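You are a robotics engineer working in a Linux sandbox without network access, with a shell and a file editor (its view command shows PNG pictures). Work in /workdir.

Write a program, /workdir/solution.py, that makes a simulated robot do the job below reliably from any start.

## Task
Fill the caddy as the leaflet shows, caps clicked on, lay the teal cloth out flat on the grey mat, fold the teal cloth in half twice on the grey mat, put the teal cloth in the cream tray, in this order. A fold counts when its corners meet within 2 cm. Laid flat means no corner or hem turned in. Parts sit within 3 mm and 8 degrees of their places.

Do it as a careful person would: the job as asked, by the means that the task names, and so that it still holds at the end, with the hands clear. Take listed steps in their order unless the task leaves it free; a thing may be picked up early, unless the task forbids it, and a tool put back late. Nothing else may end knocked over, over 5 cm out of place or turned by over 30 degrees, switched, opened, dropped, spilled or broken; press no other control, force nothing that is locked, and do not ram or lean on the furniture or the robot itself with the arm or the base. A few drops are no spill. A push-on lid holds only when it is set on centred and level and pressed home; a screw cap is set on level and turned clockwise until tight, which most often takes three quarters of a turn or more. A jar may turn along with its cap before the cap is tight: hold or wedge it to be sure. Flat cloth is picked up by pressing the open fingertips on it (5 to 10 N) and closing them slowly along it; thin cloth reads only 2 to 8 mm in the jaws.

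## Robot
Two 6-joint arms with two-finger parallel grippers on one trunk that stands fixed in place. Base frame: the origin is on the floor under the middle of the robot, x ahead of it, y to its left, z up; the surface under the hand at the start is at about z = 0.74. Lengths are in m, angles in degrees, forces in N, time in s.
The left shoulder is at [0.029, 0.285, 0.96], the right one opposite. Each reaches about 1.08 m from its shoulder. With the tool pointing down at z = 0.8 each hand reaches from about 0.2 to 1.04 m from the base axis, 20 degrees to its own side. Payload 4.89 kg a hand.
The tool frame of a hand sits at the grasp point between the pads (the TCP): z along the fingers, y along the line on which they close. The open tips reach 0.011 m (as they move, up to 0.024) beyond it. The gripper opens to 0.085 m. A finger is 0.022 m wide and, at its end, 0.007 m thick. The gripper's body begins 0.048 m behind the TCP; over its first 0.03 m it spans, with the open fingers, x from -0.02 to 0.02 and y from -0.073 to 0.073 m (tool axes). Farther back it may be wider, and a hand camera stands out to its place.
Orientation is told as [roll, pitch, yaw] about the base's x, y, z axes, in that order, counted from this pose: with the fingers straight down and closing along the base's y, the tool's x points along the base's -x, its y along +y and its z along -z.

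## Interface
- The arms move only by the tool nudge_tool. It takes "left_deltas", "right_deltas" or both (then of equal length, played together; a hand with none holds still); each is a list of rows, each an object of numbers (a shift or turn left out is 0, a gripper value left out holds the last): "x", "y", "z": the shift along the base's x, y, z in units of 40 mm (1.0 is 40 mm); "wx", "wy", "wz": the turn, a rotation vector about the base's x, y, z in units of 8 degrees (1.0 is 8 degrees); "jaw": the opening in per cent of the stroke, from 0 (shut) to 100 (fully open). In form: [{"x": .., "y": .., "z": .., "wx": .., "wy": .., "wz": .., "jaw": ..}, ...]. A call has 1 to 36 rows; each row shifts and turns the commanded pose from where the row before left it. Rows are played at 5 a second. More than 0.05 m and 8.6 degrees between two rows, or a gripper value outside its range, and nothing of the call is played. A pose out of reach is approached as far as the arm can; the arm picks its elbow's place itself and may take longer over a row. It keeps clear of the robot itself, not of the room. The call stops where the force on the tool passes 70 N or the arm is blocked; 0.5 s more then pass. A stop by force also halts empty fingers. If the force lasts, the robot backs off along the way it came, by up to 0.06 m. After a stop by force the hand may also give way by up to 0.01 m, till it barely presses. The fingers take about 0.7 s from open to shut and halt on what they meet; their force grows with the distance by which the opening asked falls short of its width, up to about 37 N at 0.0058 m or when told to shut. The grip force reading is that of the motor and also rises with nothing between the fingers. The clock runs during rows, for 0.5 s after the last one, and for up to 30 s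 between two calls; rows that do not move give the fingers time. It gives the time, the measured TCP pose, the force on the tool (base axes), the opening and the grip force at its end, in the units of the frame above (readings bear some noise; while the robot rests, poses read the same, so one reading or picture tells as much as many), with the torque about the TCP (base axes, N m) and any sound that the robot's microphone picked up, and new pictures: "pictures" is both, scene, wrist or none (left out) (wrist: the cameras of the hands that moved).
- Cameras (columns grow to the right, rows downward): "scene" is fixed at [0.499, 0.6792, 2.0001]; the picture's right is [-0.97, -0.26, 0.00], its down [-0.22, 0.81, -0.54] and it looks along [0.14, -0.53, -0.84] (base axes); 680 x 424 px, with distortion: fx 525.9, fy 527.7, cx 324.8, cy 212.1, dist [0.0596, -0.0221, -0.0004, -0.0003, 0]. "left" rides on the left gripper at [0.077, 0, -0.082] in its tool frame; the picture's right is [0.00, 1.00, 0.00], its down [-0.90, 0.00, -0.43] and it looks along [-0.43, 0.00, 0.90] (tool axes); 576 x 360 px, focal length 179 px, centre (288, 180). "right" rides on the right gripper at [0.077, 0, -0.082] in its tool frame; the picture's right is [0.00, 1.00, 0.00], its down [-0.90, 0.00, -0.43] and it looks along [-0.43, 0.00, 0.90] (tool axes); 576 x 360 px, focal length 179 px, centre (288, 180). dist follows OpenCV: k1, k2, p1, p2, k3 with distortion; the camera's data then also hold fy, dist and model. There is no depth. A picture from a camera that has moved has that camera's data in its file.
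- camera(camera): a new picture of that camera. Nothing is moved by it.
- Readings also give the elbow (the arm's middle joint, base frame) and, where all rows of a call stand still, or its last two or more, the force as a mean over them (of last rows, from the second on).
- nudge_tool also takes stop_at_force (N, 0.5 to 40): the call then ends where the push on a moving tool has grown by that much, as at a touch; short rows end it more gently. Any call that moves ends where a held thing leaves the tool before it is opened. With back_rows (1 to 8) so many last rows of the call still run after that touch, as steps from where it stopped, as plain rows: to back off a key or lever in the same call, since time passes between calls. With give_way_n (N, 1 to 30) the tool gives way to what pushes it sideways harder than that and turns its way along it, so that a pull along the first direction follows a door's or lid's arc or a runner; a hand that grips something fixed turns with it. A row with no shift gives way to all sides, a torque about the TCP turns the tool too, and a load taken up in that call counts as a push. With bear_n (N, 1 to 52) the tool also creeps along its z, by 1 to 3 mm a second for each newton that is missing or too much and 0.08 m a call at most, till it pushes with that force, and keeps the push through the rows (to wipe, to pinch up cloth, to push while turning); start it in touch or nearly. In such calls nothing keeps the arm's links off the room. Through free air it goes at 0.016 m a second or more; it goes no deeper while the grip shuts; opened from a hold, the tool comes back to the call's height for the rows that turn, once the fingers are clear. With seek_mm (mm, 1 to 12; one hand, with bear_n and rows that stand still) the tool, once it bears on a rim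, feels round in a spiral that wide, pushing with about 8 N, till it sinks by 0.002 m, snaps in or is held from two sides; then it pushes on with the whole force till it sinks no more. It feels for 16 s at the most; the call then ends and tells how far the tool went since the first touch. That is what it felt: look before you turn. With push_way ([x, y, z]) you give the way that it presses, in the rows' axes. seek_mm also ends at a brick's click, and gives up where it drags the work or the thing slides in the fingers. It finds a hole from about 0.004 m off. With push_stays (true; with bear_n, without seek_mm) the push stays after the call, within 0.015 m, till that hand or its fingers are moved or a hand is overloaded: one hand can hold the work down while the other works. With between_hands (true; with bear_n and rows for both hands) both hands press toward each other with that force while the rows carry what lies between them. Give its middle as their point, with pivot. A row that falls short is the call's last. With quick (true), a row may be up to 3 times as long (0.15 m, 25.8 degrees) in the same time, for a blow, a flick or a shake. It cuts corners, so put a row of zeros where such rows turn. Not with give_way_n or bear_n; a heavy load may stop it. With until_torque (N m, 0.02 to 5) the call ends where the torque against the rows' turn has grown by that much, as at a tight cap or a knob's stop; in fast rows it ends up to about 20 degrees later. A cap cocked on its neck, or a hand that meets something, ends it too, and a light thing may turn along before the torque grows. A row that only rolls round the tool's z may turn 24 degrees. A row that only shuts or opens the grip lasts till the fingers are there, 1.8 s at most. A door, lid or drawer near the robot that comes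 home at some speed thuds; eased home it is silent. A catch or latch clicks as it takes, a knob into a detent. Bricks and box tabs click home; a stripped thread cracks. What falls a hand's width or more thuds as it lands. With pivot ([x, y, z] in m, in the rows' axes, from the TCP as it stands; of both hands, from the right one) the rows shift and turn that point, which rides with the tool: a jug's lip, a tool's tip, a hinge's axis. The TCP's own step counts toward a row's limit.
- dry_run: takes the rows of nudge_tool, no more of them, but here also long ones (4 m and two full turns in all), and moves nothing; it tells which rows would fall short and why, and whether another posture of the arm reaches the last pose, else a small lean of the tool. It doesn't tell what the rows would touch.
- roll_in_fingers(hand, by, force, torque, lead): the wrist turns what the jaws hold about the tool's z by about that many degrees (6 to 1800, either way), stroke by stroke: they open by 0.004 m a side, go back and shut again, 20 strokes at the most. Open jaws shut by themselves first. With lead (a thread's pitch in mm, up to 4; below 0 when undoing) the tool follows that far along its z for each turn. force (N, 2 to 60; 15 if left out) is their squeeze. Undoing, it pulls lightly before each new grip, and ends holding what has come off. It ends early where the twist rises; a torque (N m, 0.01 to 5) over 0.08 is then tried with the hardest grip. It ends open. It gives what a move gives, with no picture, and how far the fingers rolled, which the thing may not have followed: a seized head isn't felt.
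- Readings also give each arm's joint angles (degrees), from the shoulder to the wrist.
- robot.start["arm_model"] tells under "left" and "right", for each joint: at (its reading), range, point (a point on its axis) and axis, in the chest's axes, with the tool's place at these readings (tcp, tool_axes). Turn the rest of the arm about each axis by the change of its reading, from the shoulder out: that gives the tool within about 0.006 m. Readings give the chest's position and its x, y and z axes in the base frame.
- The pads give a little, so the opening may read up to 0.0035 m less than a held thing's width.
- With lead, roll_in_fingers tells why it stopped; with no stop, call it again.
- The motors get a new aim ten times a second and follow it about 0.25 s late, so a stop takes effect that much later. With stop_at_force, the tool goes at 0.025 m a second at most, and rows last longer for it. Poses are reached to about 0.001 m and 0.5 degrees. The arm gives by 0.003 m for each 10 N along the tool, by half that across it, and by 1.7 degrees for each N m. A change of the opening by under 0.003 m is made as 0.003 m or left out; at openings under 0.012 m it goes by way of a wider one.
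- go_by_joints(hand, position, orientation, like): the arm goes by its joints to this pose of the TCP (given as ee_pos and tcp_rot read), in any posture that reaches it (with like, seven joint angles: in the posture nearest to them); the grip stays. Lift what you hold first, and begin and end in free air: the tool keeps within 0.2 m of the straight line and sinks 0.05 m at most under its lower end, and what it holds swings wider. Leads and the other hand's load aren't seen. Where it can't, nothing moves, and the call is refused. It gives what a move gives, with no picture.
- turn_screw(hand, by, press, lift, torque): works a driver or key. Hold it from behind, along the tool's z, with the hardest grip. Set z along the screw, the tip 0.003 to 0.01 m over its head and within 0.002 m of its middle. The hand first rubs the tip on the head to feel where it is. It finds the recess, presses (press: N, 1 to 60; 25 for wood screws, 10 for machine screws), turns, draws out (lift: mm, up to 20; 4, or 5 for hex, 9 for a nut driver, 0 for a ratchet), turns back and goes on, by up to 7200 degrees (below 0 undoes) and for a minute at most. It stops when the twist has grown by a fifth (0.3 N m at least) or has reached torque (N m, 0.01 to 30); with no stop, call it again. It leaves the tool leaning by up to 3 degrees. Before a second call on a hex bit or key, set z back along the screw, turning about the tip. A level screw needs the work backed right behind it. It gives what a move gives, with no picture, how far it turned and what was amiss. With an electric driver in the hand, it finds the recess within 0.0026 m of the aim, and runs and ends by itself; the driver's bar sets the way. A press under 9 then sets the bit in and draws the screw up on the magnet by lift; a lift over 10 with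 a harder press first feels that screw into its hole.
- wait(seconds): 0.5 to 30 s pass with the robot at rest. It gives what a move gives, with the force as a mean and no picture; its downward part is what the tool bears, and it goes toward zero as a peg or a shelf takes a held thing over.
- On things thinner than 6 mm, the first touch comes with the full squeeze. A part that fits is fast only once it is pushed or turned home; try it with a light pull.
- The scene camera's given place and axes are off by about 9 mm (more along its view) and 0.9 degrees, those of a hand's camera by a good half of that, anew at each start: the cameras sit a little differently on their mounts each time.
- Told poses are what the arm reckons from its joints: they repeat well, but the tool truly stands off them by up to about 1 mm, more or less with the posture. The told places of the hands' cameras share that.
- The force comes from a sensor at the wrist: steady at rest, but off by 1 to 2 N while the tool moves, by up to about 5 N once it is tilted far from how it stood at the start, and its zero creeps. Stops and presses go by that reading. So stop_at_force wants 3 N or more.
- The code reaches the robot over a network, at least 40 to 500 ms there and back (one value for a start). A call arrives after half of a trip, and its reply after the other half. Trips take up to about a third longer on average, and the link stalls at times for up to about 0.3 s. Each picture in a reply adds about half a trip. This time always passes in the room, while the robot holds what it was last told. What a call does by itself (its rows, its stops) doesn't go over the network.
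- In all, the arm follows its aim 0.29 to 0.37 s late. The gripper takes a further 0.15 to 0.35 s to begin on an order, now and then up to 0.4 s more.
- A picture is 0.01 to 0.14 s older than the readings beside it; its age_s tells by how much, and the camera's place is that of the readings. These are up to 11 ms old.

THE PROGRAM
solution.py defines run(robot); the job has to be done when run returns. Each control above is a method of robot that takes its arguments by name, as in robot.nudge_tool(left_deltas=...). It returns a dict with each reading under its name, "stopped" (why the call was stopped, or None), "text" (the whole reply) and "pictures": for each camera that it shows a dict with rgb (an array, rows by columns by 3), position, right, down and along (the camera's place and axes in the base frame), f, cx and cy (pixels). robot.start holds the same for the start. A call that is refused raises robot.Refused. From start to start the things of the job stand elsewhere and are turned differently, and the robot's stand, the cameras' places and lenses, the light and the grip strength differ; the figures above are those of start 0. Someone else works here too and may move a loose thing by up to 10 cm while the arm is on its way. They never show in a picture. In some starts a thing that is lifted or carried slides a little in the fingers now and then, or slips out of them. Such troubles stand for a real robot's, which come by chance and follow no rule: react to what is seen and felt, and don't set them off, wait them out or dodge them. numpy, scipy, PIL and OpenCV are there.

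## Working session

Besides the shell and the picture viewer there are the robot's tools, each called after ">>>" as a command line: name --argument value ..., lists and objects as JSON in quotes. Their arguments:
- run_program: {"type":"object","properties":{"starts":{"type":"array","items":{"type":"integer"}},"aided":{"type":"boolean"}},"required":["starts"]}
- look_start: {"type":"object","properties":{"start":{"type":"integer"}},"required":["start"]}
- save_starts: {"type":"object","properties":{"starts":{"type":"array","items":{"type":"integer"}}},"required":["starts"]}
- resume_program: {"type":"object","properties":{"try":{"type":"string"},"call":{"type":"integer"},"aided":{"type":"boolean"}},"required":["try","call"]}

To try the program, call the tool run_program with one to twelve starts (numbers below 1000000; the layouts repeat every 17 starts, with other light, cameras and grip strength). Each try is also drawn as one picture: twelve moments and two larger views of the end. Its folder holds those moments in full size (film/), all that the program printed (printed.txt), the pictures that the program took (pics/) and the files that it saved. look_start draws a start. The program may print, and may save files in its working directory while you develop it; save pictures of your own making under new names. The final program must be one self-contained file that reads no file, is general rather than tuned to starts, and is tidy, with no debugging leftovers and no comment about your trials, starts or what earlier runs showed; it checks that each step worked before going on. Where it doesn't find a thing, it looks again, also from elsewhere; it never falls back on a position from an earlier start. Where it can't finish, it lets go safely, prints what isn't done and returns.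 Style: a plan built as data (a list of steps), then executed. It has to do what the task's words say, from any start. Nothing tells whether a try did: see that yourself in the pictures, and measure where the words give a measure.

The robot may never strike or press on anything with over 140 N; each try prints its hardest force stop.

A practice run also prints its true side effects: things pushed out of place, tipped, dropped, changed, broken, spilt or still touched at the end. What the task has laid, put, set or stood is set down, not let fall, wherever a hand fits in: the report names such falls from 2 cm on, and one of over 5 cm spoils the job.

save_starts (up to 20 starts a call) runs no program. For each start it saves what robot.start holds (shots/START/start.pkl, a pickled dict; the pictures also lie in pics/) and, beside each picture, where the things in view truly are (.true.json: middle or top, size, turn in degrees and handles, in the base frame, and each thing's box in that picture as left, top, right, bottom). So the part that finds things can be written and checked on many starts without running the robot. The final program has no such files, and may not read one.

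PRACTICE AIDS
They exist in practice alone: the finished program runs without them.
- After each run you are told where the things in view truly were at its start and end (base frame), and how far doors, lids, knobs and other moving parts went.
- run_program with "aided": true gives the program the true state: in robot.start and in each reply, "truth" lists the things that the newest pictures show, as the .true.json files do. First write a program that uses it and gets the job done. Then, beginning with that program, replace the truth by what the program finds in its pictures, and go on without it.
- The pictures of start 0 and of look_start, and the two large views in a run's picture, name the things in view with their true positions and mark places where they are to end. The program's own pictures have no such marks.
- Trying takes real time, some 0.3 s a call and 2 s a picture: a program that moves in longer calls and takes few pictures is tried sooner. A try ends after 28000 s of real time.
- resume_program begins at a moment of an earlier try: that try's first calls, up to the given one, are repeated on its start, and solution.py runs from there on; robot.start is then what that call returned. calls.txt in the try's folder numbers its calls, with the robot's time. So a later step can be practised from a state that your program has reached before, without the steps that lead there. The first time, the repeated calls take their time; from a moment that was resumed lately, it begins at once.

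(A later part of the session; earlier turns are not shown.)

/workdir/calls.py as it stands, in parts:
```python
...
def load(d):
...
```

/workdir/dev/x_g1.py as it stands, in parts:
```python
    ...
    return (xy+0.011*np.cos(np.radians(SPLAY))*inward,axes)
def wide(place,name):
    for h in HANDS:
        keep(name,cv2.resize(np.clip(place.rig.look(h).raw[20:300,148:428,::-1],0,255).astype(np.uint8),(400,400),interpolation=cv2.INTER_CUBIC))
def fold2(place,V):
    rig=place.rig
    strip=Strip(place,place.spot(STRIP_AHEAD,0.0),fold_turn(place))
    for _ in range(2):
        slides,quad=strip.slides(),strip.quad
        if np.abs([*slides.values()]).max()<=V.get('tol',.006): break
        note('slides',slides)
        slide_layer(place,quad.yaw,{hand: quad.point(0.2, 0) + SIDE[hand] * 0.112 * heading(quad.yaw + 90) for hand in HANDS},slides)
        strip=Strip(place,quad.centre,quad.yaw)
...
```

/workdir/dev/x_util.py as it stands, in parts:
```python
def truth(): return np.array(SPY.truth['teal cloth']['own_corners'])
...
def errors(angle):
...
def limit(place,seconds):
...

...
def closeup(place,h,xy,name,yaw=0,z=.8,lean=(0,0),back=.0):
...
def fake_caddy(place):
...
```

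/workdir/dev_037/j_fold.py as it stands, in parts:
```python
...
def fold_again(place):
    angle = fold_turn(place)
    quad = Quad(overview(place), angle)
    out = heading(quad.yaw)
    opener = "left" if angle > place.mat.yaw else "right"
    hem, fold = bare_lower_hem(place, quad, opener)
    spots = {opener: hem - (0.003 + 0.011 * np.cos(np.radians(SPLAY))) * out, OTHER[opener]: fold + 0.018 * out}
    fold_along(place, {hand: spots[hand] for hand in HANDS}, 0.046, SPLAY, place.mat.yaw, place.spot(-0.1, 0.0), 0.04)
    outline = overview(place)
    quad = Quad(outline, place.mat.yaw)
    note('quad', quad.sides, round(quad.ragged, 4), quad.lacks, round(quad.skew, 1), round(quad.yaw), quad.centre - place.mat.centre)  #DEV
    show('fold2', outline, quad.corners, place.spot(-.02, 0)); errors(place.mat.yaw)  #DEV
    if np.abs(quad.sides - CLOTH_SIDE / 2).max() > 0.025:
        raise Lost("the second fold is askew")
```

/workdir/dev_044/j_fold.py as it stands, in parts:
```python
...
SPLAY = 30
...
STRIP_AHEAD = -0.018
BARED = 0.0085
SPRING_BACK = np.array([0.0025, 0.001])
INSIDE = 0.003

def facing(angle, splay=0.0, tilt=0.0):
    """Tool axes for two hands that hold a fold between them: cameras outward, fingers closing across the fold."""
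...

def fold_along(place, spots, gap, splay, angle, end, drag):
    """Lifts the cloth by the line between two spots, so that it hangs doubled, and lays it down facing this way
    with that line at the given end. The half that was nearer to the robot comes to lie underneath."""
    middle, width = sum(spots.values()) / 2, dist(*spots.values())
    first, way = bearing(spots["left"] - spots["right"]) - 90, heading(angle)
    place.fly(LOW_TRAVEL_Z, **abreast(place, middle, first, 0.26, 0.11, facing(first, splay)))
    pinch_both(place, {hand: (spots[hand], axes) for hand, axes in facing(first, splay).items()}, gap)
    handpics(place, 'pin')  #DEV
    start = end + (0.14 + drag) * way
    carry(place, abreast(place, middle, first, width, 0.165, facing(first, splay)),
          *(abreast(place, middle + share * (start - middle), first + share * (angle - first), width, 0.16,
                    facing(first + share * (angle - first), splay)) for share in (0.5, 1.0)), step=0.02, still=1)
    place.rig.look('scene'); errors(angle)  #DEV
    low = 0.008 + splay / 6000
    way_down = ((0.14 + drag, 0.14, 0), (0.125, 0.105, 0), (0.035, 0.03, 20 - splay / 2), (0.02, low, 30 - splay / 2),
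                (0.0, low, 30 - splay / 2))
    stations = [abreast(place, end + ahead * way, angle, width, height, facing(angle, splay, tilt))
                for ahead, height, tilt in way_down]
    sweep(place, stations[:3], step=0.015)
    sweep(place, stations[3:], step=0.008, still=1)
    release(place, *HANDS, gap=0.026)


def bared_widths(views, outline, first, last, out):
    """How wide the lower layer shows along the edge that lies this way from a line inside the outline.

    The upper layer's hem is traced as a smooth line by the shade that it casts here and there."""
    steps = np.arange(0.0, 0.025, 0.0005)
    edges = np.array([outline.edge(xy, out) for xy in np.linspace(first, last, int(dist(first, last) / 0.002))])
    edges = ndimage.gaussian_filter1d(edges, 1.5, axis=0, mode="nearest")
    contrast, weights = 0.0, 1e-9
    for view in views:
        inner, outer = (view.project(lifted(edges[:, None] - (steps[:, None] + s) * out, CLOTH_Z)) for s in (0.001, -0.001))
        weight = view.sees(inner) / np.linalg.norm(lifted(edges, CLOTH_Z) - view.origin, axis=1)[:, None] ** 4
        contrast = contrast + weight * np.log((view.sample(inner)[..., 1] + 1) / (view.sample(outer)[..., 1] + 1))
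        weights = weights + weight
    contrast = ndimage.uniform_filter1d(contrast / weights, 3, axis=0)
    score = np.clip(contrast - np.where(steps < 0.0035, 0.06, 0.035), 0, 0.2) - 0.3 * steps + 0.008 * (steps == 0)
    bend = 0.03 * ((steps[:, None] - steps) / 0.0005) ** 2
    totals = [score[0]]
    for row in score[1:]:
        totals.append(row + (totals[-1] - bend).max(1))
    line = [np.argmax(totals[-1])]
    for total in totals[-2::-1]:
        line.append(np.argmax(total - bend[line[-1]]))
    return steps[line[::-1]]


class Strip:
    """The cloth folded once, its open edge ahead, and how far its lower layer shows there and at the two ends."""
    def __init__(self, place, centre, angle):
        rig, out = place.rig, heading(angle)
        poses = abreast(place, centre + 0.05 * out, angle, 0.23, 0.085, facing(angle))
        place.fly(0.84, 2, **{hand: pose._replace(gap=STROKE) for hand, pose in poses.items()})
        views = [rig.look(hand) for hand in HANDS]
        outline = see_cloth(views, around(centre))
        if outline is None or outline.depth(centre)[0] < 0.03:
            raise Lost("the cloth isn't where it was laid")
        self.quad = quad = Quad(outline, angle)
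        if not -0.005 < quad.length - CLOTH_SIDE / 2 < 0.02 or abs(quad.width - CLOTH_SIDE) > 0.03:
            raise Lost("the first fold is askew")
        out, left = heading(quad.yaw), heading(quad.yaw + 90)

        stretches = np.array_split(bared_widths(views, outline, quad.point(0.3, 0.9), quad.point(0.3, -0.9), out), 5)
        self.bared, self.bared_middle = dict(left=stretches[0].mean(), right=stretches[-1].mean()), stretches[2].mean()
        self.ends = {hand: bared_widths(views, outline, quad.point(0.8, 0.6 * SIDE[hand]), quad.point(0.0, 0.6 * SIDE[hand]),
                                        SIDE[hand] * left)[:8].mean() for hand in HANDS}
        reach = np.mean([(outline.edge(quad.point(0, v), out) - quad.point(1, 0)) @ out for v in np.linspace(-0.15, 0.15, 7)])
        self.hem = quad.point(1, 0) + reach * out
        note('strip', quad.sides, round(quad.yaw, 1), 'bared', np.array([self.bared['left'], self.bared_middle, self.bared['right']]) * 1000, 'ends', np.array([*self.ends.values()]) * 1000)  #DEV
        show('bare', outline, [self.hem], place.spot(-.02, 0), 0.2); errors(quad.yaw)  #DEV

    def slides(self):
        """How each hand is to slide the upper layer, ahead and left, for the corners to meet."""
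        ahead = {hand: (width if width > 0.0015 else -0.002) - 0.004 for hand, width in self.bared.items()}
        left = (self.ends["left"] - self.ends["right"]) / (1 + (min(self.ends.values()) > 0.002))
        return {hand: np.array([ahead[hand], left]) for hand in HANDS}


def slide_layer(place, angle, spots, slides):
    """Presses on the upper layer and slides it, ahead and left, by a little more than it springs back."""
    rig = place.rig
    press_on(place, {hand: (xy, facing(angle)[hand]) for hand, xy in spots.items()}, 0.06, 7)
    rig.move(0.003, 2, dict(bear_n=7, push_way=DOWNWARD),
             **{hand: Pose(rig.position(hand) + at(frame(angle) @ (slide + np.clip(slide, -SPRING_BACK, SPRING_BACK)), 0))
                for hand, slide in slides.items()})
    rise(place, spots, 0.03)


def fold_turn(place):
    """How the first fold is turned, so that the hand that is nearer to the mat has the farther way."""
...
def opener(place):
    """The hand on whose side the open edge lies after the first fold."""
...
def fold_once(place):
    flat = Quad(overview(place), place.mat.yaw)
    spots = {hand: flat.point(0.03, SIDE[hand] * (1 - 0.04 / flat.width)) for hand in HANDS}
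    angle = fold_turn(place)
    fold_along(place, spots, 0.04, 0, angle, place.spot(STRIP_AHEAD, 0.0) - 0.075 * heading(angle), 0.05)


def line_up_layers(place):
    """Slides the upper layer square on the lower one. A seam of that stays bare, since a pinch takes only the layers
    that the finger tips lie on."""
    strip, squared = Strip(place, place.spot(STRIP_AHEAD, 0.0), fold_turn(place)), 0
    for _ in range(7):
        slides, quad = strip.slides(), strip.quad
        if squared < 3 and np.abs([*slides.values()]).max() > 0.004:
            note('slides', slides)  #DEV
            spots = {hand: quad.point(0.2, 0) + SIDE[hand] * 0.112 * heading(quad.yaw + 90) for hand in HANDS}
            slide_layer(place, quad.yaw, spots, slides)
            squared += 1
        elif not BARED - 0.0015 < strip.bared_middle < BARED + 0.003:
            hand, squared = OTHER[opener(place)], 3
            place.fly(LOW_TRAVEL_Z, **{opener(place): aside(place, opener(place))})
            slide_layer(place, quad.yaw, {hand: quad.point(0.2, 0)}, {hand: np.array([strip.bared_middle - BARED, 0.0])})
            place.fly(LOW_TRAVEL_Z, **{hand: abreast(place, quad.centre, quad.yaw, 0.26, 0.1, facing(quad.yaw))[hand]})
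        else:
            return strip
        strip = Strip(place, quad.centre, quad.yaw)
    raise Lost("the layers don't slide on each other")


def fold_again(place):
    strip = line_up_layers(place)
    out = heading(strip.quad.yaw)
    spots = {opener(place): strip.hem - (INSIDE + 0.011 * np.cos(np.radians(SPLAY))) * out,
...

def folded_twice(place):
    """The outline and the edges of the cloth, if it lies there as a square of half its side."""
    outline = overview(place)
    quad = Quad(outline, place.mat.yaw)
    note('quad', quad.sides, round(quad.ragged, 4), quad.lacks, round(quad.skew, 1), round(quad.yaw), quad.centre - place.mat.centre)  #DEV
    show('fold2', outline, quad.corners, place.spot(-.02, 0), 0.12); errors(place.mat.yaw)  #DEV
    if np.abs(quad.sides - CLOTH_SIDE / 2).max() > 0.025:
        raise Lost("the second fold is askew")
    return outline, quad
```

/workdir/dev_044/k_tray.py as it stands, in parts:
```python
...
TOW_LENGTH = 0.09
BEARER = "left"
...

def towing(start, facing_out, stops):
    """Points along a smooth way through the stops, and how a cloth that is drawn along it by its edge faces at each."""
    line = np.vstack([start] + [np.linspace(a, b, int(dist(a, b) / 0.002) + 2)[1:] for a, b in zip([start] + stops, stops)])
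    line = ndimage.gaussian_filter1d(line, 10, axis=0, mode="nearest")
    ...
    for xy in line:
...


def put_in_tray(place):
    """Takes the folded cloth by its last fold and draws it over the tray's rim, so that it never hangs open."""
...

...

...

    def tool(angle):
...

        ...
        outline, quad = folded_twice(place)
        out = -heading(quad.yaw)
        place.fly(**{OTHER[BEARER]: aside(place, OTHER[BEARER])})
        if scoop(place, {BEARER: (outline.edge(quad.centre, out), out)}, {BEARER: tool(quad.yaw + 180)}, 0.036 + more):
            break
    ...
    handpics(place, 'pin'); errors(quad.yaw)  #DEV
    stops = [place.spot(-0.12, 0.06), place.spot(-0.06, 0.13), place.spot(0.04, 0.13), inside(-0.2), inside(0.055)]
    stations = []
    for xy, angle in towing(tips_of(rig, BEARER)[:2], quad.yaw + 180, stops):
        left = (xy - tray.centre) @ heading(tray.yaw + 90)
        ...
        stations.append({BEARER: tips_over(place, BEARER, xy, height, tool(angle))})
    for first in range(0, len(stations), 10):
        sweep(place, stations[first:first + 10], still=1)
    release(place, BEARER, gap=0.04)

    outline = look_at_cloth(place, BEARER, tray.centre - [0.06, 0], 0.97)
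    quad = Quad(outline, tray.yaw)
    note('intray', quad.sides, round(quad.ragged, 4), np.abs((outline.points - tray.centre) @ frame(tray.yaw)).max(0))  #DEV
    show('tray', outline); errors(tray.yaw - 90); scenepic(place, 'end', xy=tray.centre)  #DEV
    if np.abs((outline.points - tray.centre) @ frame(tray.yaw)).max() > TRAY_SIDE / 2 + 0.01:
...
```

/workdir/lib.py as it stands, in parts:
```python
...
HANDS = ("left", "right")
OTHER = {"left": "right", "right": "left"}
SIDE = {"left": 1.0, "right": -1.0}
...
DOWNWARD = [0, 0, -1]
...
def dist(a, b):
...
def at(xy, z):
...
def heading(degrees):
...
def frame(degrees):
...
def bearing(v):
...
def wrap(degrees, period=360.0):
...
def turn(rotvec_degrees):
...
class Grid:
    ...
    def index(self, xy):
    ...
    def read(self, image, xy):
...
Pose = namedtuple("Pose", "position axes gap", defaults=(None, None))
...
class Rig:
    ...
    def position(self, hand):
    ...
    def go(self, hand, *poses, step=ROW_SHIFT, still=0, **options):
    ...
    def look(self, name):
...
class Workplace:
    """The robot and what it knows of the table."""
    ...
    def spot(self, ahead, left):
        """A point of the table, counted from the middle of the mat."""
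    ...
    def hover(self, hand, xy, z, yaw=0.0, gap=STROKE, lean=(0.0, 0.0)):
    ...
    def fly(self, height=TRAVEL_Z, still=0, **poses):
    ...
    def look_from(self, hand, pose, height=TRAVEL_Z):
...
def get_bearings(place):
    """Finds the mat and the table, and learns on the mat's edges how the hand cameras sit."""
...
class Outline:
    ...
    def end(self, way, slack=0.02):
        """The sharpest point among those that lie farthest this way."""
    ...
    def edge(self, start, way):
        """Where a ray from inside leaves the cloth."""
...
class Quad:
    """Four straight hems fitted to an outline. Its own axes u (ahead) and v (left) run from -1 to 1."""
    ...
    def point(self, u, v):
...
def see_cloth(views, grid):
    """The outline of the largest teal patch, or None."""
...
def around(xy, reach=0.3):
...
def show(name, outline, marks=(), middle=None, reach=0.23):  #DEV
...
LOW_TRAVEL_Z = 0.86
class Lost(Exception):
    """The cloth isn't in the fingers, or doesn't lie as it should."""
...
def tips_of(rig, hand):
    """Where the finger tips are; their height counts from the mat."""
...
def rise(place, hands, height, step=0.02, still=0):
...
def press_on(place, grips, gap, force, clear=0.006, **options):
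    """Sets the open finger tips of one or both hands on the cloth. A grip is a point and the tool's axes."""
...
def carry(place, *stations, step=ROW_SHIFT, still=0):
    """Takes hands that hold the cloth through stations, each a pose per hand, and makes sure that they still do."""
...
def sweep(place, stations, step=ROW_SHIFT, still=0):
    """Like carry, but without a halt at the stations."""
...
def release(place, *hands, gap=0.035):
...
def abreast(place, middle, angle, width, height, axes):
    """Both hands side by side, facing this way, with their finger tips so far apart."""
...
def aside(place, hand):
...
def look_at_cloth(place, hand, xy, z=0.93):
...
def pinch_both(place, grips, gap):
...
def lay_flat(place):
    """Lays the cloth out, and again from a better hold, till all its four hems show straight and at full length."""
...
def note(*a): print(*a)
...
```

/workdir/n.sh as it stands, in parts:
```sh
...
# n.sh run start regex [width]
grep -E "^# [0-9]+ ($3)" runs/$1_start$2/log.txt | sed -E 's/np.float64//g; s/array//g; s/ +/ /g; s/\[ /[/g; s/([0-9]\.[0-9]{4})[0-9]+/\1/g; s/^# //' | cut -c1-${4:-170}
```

```bash
cd /workdir && cat > t_abs.py <<'E'
import sys,pickle,numpy as np,glob
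d=glob.glob(f'runs/{sys.argv[1]}_*')[0] if '_' not in sys.argv[1] else 'runs/'+sys.argv[1]; a=np.radians(float(sys.argv[2])); R=np.array([[np.cos(a),-np.sin(a)],[np.sin(a),np.cos(a)]])
n=-1; t=None; ref=None
with open(d+'/log.pkl','rb') as f:
    while True:
        try: e=pickle.load(f)
        except Exception: break
        n+=1
        for x in e[2].get('truth',[]):
            if x['name']=='teal cloth' and int(sys.argv[3])<=n<=int(sys.argv[4]):
                t=np.array(x['own_corners']); ref=t if ref is None else ref
                print(n,np.round((t-ref)[:,:2]@R*1000).astype(int).tolist(),np.round((t[:,2]-.742)*1000))
E
python3 t_abs.py 047 -59.4 56 80; grep -E "^(5[89]|6[0-9]|7[0-3]) " runs/047_start48/log.txt | cut -c1-230
```

```text
56 [[0, 0], [0, 0], [0, 0], [0, 0]] [ 1.  1.  6. 10.]
57 [[0, 0], [0, 0], [0, 0], [0, 0]] [ 1.  1.  6. 10.]
58 [[0, 0], [0, 0], [0, 0], [0, 0]] [ 1.  1.  6. 10.]
59 [[0, 0], [0, 0], [0, 0], [0, 0]] [ 1.  1.  6. 10.]
60 [[0, 0], [0, 0], [0, 0], [0, 0]] [ 1.  1.  6. 10.]
61 [[0, 0], [-2, 0], [-3, 1], [0, 0]] [ 1.  1.  6. 10.]
62 [[-1, -2], [-3, 3], [-5, 5], [-1, -4]] [ 1.  1.  7. 10.]
63 [[-1, -2], [-3, 3], [-5, 5], [-2, -5]] [ 1.  1.  7. 10.]
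64 [[-1, -2], [-3, 3], [-5, 5], [-2, -5]] [ 1.  1.  7. 10.]
65 [[-2, -3], [-3, 3], [-5, 5], [-2, -5]] [ 1.  1.  7. 10.]
66 [[-2, -3], [-3, 3], [-5, 5], [-2, -5]] [ 1.  1.  7. 10.]
67 [[-2, -3], [-3, 3], [-5, 5], [-2, -5]] [ 1.  1.  7. 10.]
68 [[-2, -3], [-3, 3], [-5, 5], [-2, -5]] [ 1.  1.  7. 10.]
69 [[-2, -3], [-3, 3], [-5, 5], [-2, -5]] [ 1.  1.  7. 10.]
70 [[-2, -3], [-3, 3], [-5, 5], [-2, -5]] [ 1.  1.  7. 10.]
71 [[-2, -3], [-3, 3], [-5, 5], [-2, -5]] [ 1.  1.  7. 10.]
72 [[-2, -3], [-3, 3], [-5, 5], [-2, -5]] [ 1.  1.  7. 10.]
73 [[-2, -3], [-3, 3], [-5, 5], [-2, -5]] [ 1.  1.  7. 10.]
74 [[-2, -3], [-3, 3], [-5, 5], [-2, -5]] [ 1.  1.  7. 10.]
75 [[-2, -3], [-3, 3], [-5, 5], [-2, -5]] [ 1.  1.  7. 10.]
76 [[-7, -4], [-11, 4], [-7, 18], [-2, -17]] [ 1.  1.  6. 10.]
77 [[-11, -5], [-14, 5], [-9, 18], [-5, -19]] [ 1.  1.  6. 10.]
78 [[-11, -5], [-14, 5], [-9, 18], [0, -28]] [ 1.  1.  6. 10.]
79 [[-11, -5], [-14, 5], [-9, 18], [0, -28]] [ 1.  1.  6. 10.]
80 [[-11, -5], [-14, 5], [-9, 18], [0, -28]] [ 1.  1.  6. 10.]
58 756.3 nudge fly<fold2  L [0.634, 0.2022, 0.877] [0.1, -30.0, -59.4] F[0.9, -0.6, -0.5] g0.0851 0.2 R [0.7789, -0.0427, 0.878] [0.4, -30.0, 120.4] F[0.0, -0.2, 0.2] g0.0851 0.1 
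59 758.1 nudge fly<press_on  L [0.6793, 0.1257, 0.8019] [0.0, -30.0, -59.5] F[0.8, -0.3, 0.0] g0.0464 0.1 
60 759.7 nudge shift<press_on  L [0.679, 0.1272, 0.7716] [0.1, -30.0, -59.5] F[0.6, -0.5, -0.3] g0.0464 0.0 
61 762.4 nudge press_on<fold2  L [0.6805, 0.1284, 0.7684] [0.6, -30.1, -59.7] F[0.29, -0.08, 5.56] g0.038 2.4 
62 764.4 nudge fold2<_run_code  L [0.6749, 0.1349, 0.7674] [0.5, -30.4, -59.9] F[3.23, -5.76, 7.6] g0.046 0.4 
63 765.8 nudge fly<look_from  R [0.7564, -0.0039, 0.826] [-0.3, -29.9, 120.9] F[0.8, -0.1, 0.1] g0.0851 0.1 
64  camer look_from<fold2 right 
65 767.9 nudge fly<press_on  R [0.7415, 0.0215, 0.8021] [-0.2, -30.0, 120.9] F[0.8, -0.2, 0.0] g0.0464 0.0 
66 769.5 nudge shift<press_on  R [0.7409, 0.0209, 0.7714] [-0.2, -30.0, 120.8] F[0.9, -0.3, 0.2] g0.0464 0.1 
67 771.3 nudge press_on<fold2  R [0.7419, 0.0211, 0.7682] [0.4, -30.1, 120.6] F[-1.16, -0.47, 6.55] g0.0471 2.0 
68 772.7 nudge shift<rise  L [0.6733, 0.1362, 0.8137] [0.1, -30.0, -59.6] F[0.7, -0.3, -0.9] g0.046 0.1 
69  camer fold2<_run_code left 
70 774.8 nudge fly<press_on  L [0.6677, 0.1458, 0.8027] [0.0, -29.9, -59.2] F[0.8, -0.2, -0.4] g0.046 0.1 
71 776.5 nudge shift<press_on  L [0.6675, 0.1458, 0.7719] [0.0, -29.9, -59.2] F[0.7, -0.6, -0.1] g0.046 0.0 
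72 778.3 nudge press_on<fold2  L [0.6673, 0.1456, 0.7672] [-0.2, -30.2, -59.1] F[0.15, -0.14, 5.88] g0.0464 0.7 
73 779.5 nudge fold2<_run_code  L [0.6673, 0.1456, 0.7672] [-0.2, -30.2, -59.1] F[0.01, -0.16, 7.8] g0.0464 0.6 R [0.7418, 0.0211, 0.7682] [0.3, -30.0, 120.6] F[-0.67, -1.38, 7.97] g0.0467 1.5 
```

```bash
cd /workdir && for s in 47 48 49 50 53 55 57 58; do echo -n "$s: "; grep -E "^# [0-9]+ (gaps|DONE (lay|fold|put))" runs/044_start$s/log.txt | awk '/DONE lay/{f=1} f' | sed -E "s/[(){}',:]//g; s/^# [0-9]+ //; s/gaps //; s/left/L/; s/right/R/; s/DONE ([a-z_]+) .*/[\1]/" | tr '\n' ' ' | cut -c1-330; echo; done
```

```text
47: [lay_flat] L 0.0027 4.4 R 0.0027 6.7 [fold_once] L 0.004 7.8 R 0.0032 22.2 [fold_again] L 0.0036 22.0 [put_in_tray] 

48: [lay_flat] L 0.0025 22.6 R 0.0025 23.1 [fold_once] L 0.0025 23.3 R 0.0032 23.1 [fold_again] L 0.0032 22.8 [put_in_tray] 

49: [lay_flat] L 0.0028 7.0 R 0.0028 4.9 [fold_once] L 0.0023 11.8 R 0.0039 6.1 [fold_again] L 0.0032 5.6 [put_in_tray] 

50: [lay_flat] L 0.0027 12.8 R 0.0023 38.6 [fold_once] L 0.0032 8.5 R 0.0036 7.0 [fold_again] L 0.0036 38.6 [put_in_tray] 

53: [lay_flat] L 0.0024 39.0 R 0.0024 38.9 [fold_once] L 0.002 38.6 R 0.0031 11.0 [fold_again] L 0.0044 8.9 [put_in_tray] 

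55: [lay_flat] L 0.0028 4.3 R 0.0028 3.5 [fold_once] L 0.0036 8.5 R 0.0028 7.2 R 0.0112 20.7 [lay_flat] L 0.0028 4.1 R 0.0028 7.5 [fold_once] L 0.0036 20.7 R 0.0024 3.5 [fold_again] L 0.0036 8.3 

57: [lay_flat] L 0.0024 36.9 R 0.0024 36.8 [fold_once] L 0.0065 30.4 R 0.0024 15.2 [fold_again] L 0.0032 37.1 [put_in_tray] 

58: [lay_flat] L 0.0024 19.8 R 0.0024 20.2 [fold_once] L 0.002 13.0 R 0.0048 4.4 [fold_again] L 0.0032 20.2 [put_in_tray] 
```

```bash
cd /workdir && python3 - <<'E'
s=open('dev/j_fold.py').read()
a=s.index('def fold_along('); b=s.index('def bared_widths(')
s=s[:a]+'''def fold_along(place, spots, gap, splay, angle, end, trailing):
    """Lifts the cloth by the line between two spots, so that it hangs doubled, and lays it down facing this way
    with that line at the given end. It comes to lie ahead of that line if trailing is 1, behind it if it is -1."""
    middle, width = sum(spots.values()) / 2, dist(*spots.values())
    first, way = bearing(spots["left"] - spots["right"]) - 90, trailing * heading(angle)
    place.fly(LOW_TRAVEL_Z, **abreast(place, middle, first, 0.26, 0.11, facing(first, splay)))
    pinch_both(place, {hand: (spots[hand], axes) for hand, axes in facing(first, splay).items()}, gap)
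    if splay: wide(place, 'f2')  #DEV
    start = end + 0.19 * way
    carry(place, abreast(place, middle, first, width, 0.165, facing(first, splay)),
          *(abreast(place, middle + share * (start - middle), first + share * (angle - first), width, 0.16,
                    facing(first + share * (angle - first), splay)) for share in (0.5, 1.0)), step=0.02, still=1)
    if splay: wide(place, 'f2'); errors(angle); note('HANG', np.round(1000 * (truth()[:, :2] - tips_of(place.rig, opener(place))[:2]) @ frame(angle)).astype(int).tolist())  #DEV
    low = 0.008 + splay / 6000
    way_down = ((0.19, 0.14, 0), (0.125, 0.105, 0), (0.035, 0.03, 20 - splay / 2), (0.02, low, 30 - splay / 2),
                (0.0, low, 30 - splay / 2))
    stations = [abreast(place, end + away * way, angle, width, height, facing(angle, splay, trailing * tilt))
                for away, height, tilt in way_down]
    sweep(place, stations[:3], step=0.015)
    sweep(place, stations[3:], step=0.008, still=1)
    release(place, *HANDS, gap=0.026)


'''+s[b:]
a=s.index('    def slides(self):'); b=s.index('def slide_layer(')
s=s[:a]+'''    def slides(self):
        """How each hand is to slide the upper layer, ahead and left, for an even seam to show."""
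        middle = (self.bared_middle if self.bared_middle > 0.0015 else -0.001) - BARED
        askew = np.clip(0.45 * (self.bared["left"] - self.bared["right"]), -0.01, 0.01)
        left = (self.ends["left"] - self.ends["right"]) / (1 + (min(self.ends.values()) > 0.002))
        return {hand: np.array([middle + SIDE[hand] * askew, left]) for hand in HANDS}


'''+s[b:]
a=s.index('def line_up_layers('); b=s.index('def folded_twice(')
s=s[:a]+'''def line_up_layers(place):
    """Slides the upper layer square on the lower one. A seam of that stays bare, since a pinch takes only the layers
    that the finger tips lie on."""
    strip = Strip(place, place.spot(STRIP_AHEAD, 0.0), fold_turn(place))
    for count in range(6):
        slides, quad = strip.slides(), strip.quad
        if -0.001 < strip.bared_middle - BARED < 0.002 and (count > 2 or np.abs([*slides.values()]).max() < 0.003):
            return strip
        note('slides', slides)  #DEV
        spots = {hand: quad.point(0.2, 0) + SIDE[hand] * 0.1 * heading(quad.yaw + 90) for hand in HANDS}
        slide_layer(place, quad.yaw, spots, slides)
        strip = Strip(place, quad.centre, quad.yaw)
    raise Lost("the layers don't slide on each other")


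def fold_again(place):
    strip = line_up_layers(place)
    out, inside = heading(strip.quad.yaw), INSIDE + 0.011 * np.cos(np.radians(SPLAY))
    spots = {opener(place): strip.hem - inside * out, OTHER[opener(place)]: strip.fold + inside * out}
    ahead = np.clip(0.87 - place.mat.centre[0], 0.0, 0.04)
    fold_along(place, {hand: spots[hand] for hand in HANDS}, 0.046, SPLAY, place.mat.yaw, place.spot(ahead, 0.0), -1)
    folded_twice(place)


'''+s[b:]
s=s.replace('''        reach = np.mean([(outline.edge(quad.point(0, v), out) - quad.point(1, 0)) @ out for v in np.linspace(-0.15, 0.15, 7)])
        self.hem = quad.point(1, 0) + reach * out
''','''        self.hem, self.fold = (quad.centre + way * np.mean([(outline.edge(quad.point(0, v), way) - quad.centre) @ way
                                                            for v in np.linspace(-0.15, 0.15, 7)]) for way in (out, -out))
''')
s=s.replace("0.075 * heading(angle), 0.05)","0.075 * heading(angle), 1)").replace("BARED = 0.0085","BARED = 0.007").replace("INSIDE = 0.003","INSIDE = 0.002")
s=s.replace("[self.hem], place.spot(-.02, 0), 0.2)","[self.hem, self.fold], place.spot(-.02, 0), 0.2)").replace("show('fold2', outline, quad.corners, place.spot(-.02, 0), 0.12)","show('fold2', outline, quad.corners, None, 0.12)")
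open('dev/j_fold.py','w').write(s)

s=open('dev/k_tray.py').read()
a=s.index('def towing('); b=s.index('def put_in_tray(')
s=s[:a]+'''def towing(start, first, end, last):
    """Points along a smooth way that sets out and ends facing so, and how a cloth that is drawn along it by its edge
    faces at each."""
    t = np.linspace(0, 1, 200)[:, None]
    line = ((1 - t) ** 3 * start + 3 * (1 - t) ** 2 * t * (start + 0.1 * heading(first))
            + 3 * (1 - t) * t ** 2 * (end - 0.33 * heading(last)) + t ** 3 * end)
    tail, angles = start - TOW_LENGTH * heading(first), [first]
    for xy in line:
        angles.append(angles[-1] + wrap(bearing(xy - tail) - angles[-1]))
        tail = xy - TOW_LENGTH * heading(angles[-1])
    return list(zip(line, angles[1:]))[4::5]


'''+s[b:]
s=s.replace("out = -heading(quad.yaw)","out = heading(quad.yaw)").replace("tool(quad.yaw + 180)","tool(quad.yaw)")
s=s.replace('''    stops = [place.spot(-0.12, 0.06), place.spot(-0.06, 0.13), place.spot(0.04, 0.13), inside(-0.2), inside(0.055)]
''','').replace("towing(tips_of(rig, BEARER)[:2], quad.yaw + 180, stops)","towing(tips_of(rig, BEARER)[:2], quad.yaw, inside(0.055), tray.yaw + 90)")
s=s.replace('''    for first in range(0, len(stations), 10):
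        sweep(place, stations[first:first + 10], still=1)
    release(place, BEARER, gap=0.04)
''','''    for first in range(0, len(stations), 10):
        sweep(place, stations[first:first + 10], still=1)
        rig.look('scene'); errors(bearing(rig.position(BEARER)[:2] - truth()[:, :2].mean(0))); note('TOW')  #DEV
    release(place, BEARER, gap=0.04)
    place.tray, place.tool = tray, tool(tray.yaw + 90)  #DEV
''').replace("errors(tray.yaw - 90); scenepic","errors(tray.yaw + 90); scenepic")
open('dev/k_tray.py','w').write(s)
g=open('dev/x_g1.py').read()
open('dev/x_util.py','a').write(g[g.index('def wide('):g.index('def fold2(')])
E
cat > dev/x_g2.py <<'E'
def packet_closeups(place):
    c=truth()[:,:2].mean(0); o=Quad(see_cloth([place.look_from('left',place.hover('left',place.spot(0,0),.93))],around(place.spot(-.05,0))),place.mat.yaw)
    h='left' if (c-o.centre)[1]>0 else 'right'; place.fly(**{OTHER[h]:aside(place,OTHER[h])})
    for yaw,back in ((0,.075),(0,.0),(-90*SIDE[h],.03)): closeup(place,h,c,'cu',yaw,.80,back=back)
    place.fly(**{h:aside(place,h)})
def stroke_top(place):
    rig=place.rig; h=BEARER; tray=place.tray; out=heading(tray.yaw+90)
    o=look_at_cloth(place,h,tray.centre-[.06,0],.97); q=Quad(o,tray.yaw); edge=o.edge(q.centre,out)
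    g=.02; ax=turn(at(heading(tray.yaw+180),0)*-2)@place.tool
    press_on(place,{h:(edge-(.013+g/2)*out,ax)},g,7,clear=.016); p=rig.position(h)
    rig.go(h,*[Pose(p-at((k-g)/2*out,0),None,k) for k in np.linspace(g,.08,11)[1:]],still=2,bear_n=7,push_way=DOWNWARD)
    rise(place,[h],.05)
    o=look_at_cloth(place,h,tray.centre-[.06,0],.97); show('tray',o); errors(tray.yaw+90)
def run(robot):
    global CLOTHLOG
    CLOTHLOG=False
    place=Workplace(robot); rig=place.rig
    get_bearings(place); fake_caddy(place); limit(place,560)
    try:
        lay_flat(place); note('DONE lay_flat',rig.reply['time']); del place.fly
        for step in (fold_once,fold_again,packet_closeups,put_in_tray,stroke_top):
            step(place); note('DONE',step.__name__,rig.reply['time'])
    except (TimeUp,Lost) as e: note('END',repr(e))
E
./mk.sh dev/x_util.py dev/x_g2.py && python3 undef.py; sed -n '/^def put_in_tray/,$p' dev/k_tray.py | head -40
```

```text
undefined set()
def put_in_tray(place):
    """Takes the folded cloth by its last fold and draws it over the tray's rim, so that it never hangs open."""
    rig, tray = place.rig, find_tray(place)

    def inside(left):
        return tray.centre + frame(tray.yaw) @ [-0.005, left]

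    axes = rig.leaning(BEARER, [at(inside(left) - [0.012, 0], MAT_Z + 0.08) for left in (-0.2, 0.05)], down(tray.yaw), True)

    def tool(angle):
        return turn(at(heading(angle + 90), 0) * 2) @ turn((angle - 90 - tray.yaw) * UP) @ axes

    for more in (0.0, 0.004, 0.008):
        outline, quad = folded_twice(place)
        out = heading(quad.yaw)
        place.fly(**{OTHER[BEARER]: aside(place, OTHER[BEARER])})
        if scoop(place, {BEARER: (outline.edge(quad.centre, out), out)}, {BEARER: tool(quad.yaw)}, 0.036 + more):
            break
    else:
        raise Lost("the folded cloth can't be taken")
    handpics(place, 'pin'); errors(quad.yaw)  #DEV
    stations = []
    for xy, angle in towing(tips_of(rig, BEARER)[:2], quad.yaw, inside(0.055), tray.yaw + 90):
        left = (xy - tray.centre) @ heading(tray.yaw + 90)
        height = np.interp(left, [-0.2, -0.14, -0.06, 0.05], [0.035, 0.06, 0.05, 0.014])
        stations.append({BEARER: tips_over(place, BEARER, xy, height, tool(angle))})
    for first in range(0, len(stations), 10):
        sweep(place, stations[first:first + 10], still=1)
        rig.look('scene'); errors(bearing(rig.position(BEARER)[:2] - truth()[:, :2].mean(0))); note('TOW')  #DEV
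    release(place, BEARER, gap=0.04)
    place.tray, place.tool = tray, tool(tray.yaw + 90)  #DEV

    outline = look_at_cloth(place, BEARER, tray.centre - [0.06, 0], 0.97)
    quad = Quad(outline, tray.yaw)
    note('intray', quad.sides, round(quad.ragged, 4), np.abs((outline.points - tray.centre) @ frame(tray.yaw)).max(0))  #DEV
    show('tray', outline); errors(tray.yaw + 90); scenepic(place, 'end', xy=tray.centre)  #DEV
    if np.abs((outline.points - tray.centre) @ frame(tray.yaw)).max() > TRAY_SIDE / 2 + 0.01:
        raise Lost("the cloth doesn't lie within the tray")
    if np.abs(quad.sides - CLOTH_SIDE / 2).max() > 0.03:
        raise Lost("the cloth has come unfolded")
```

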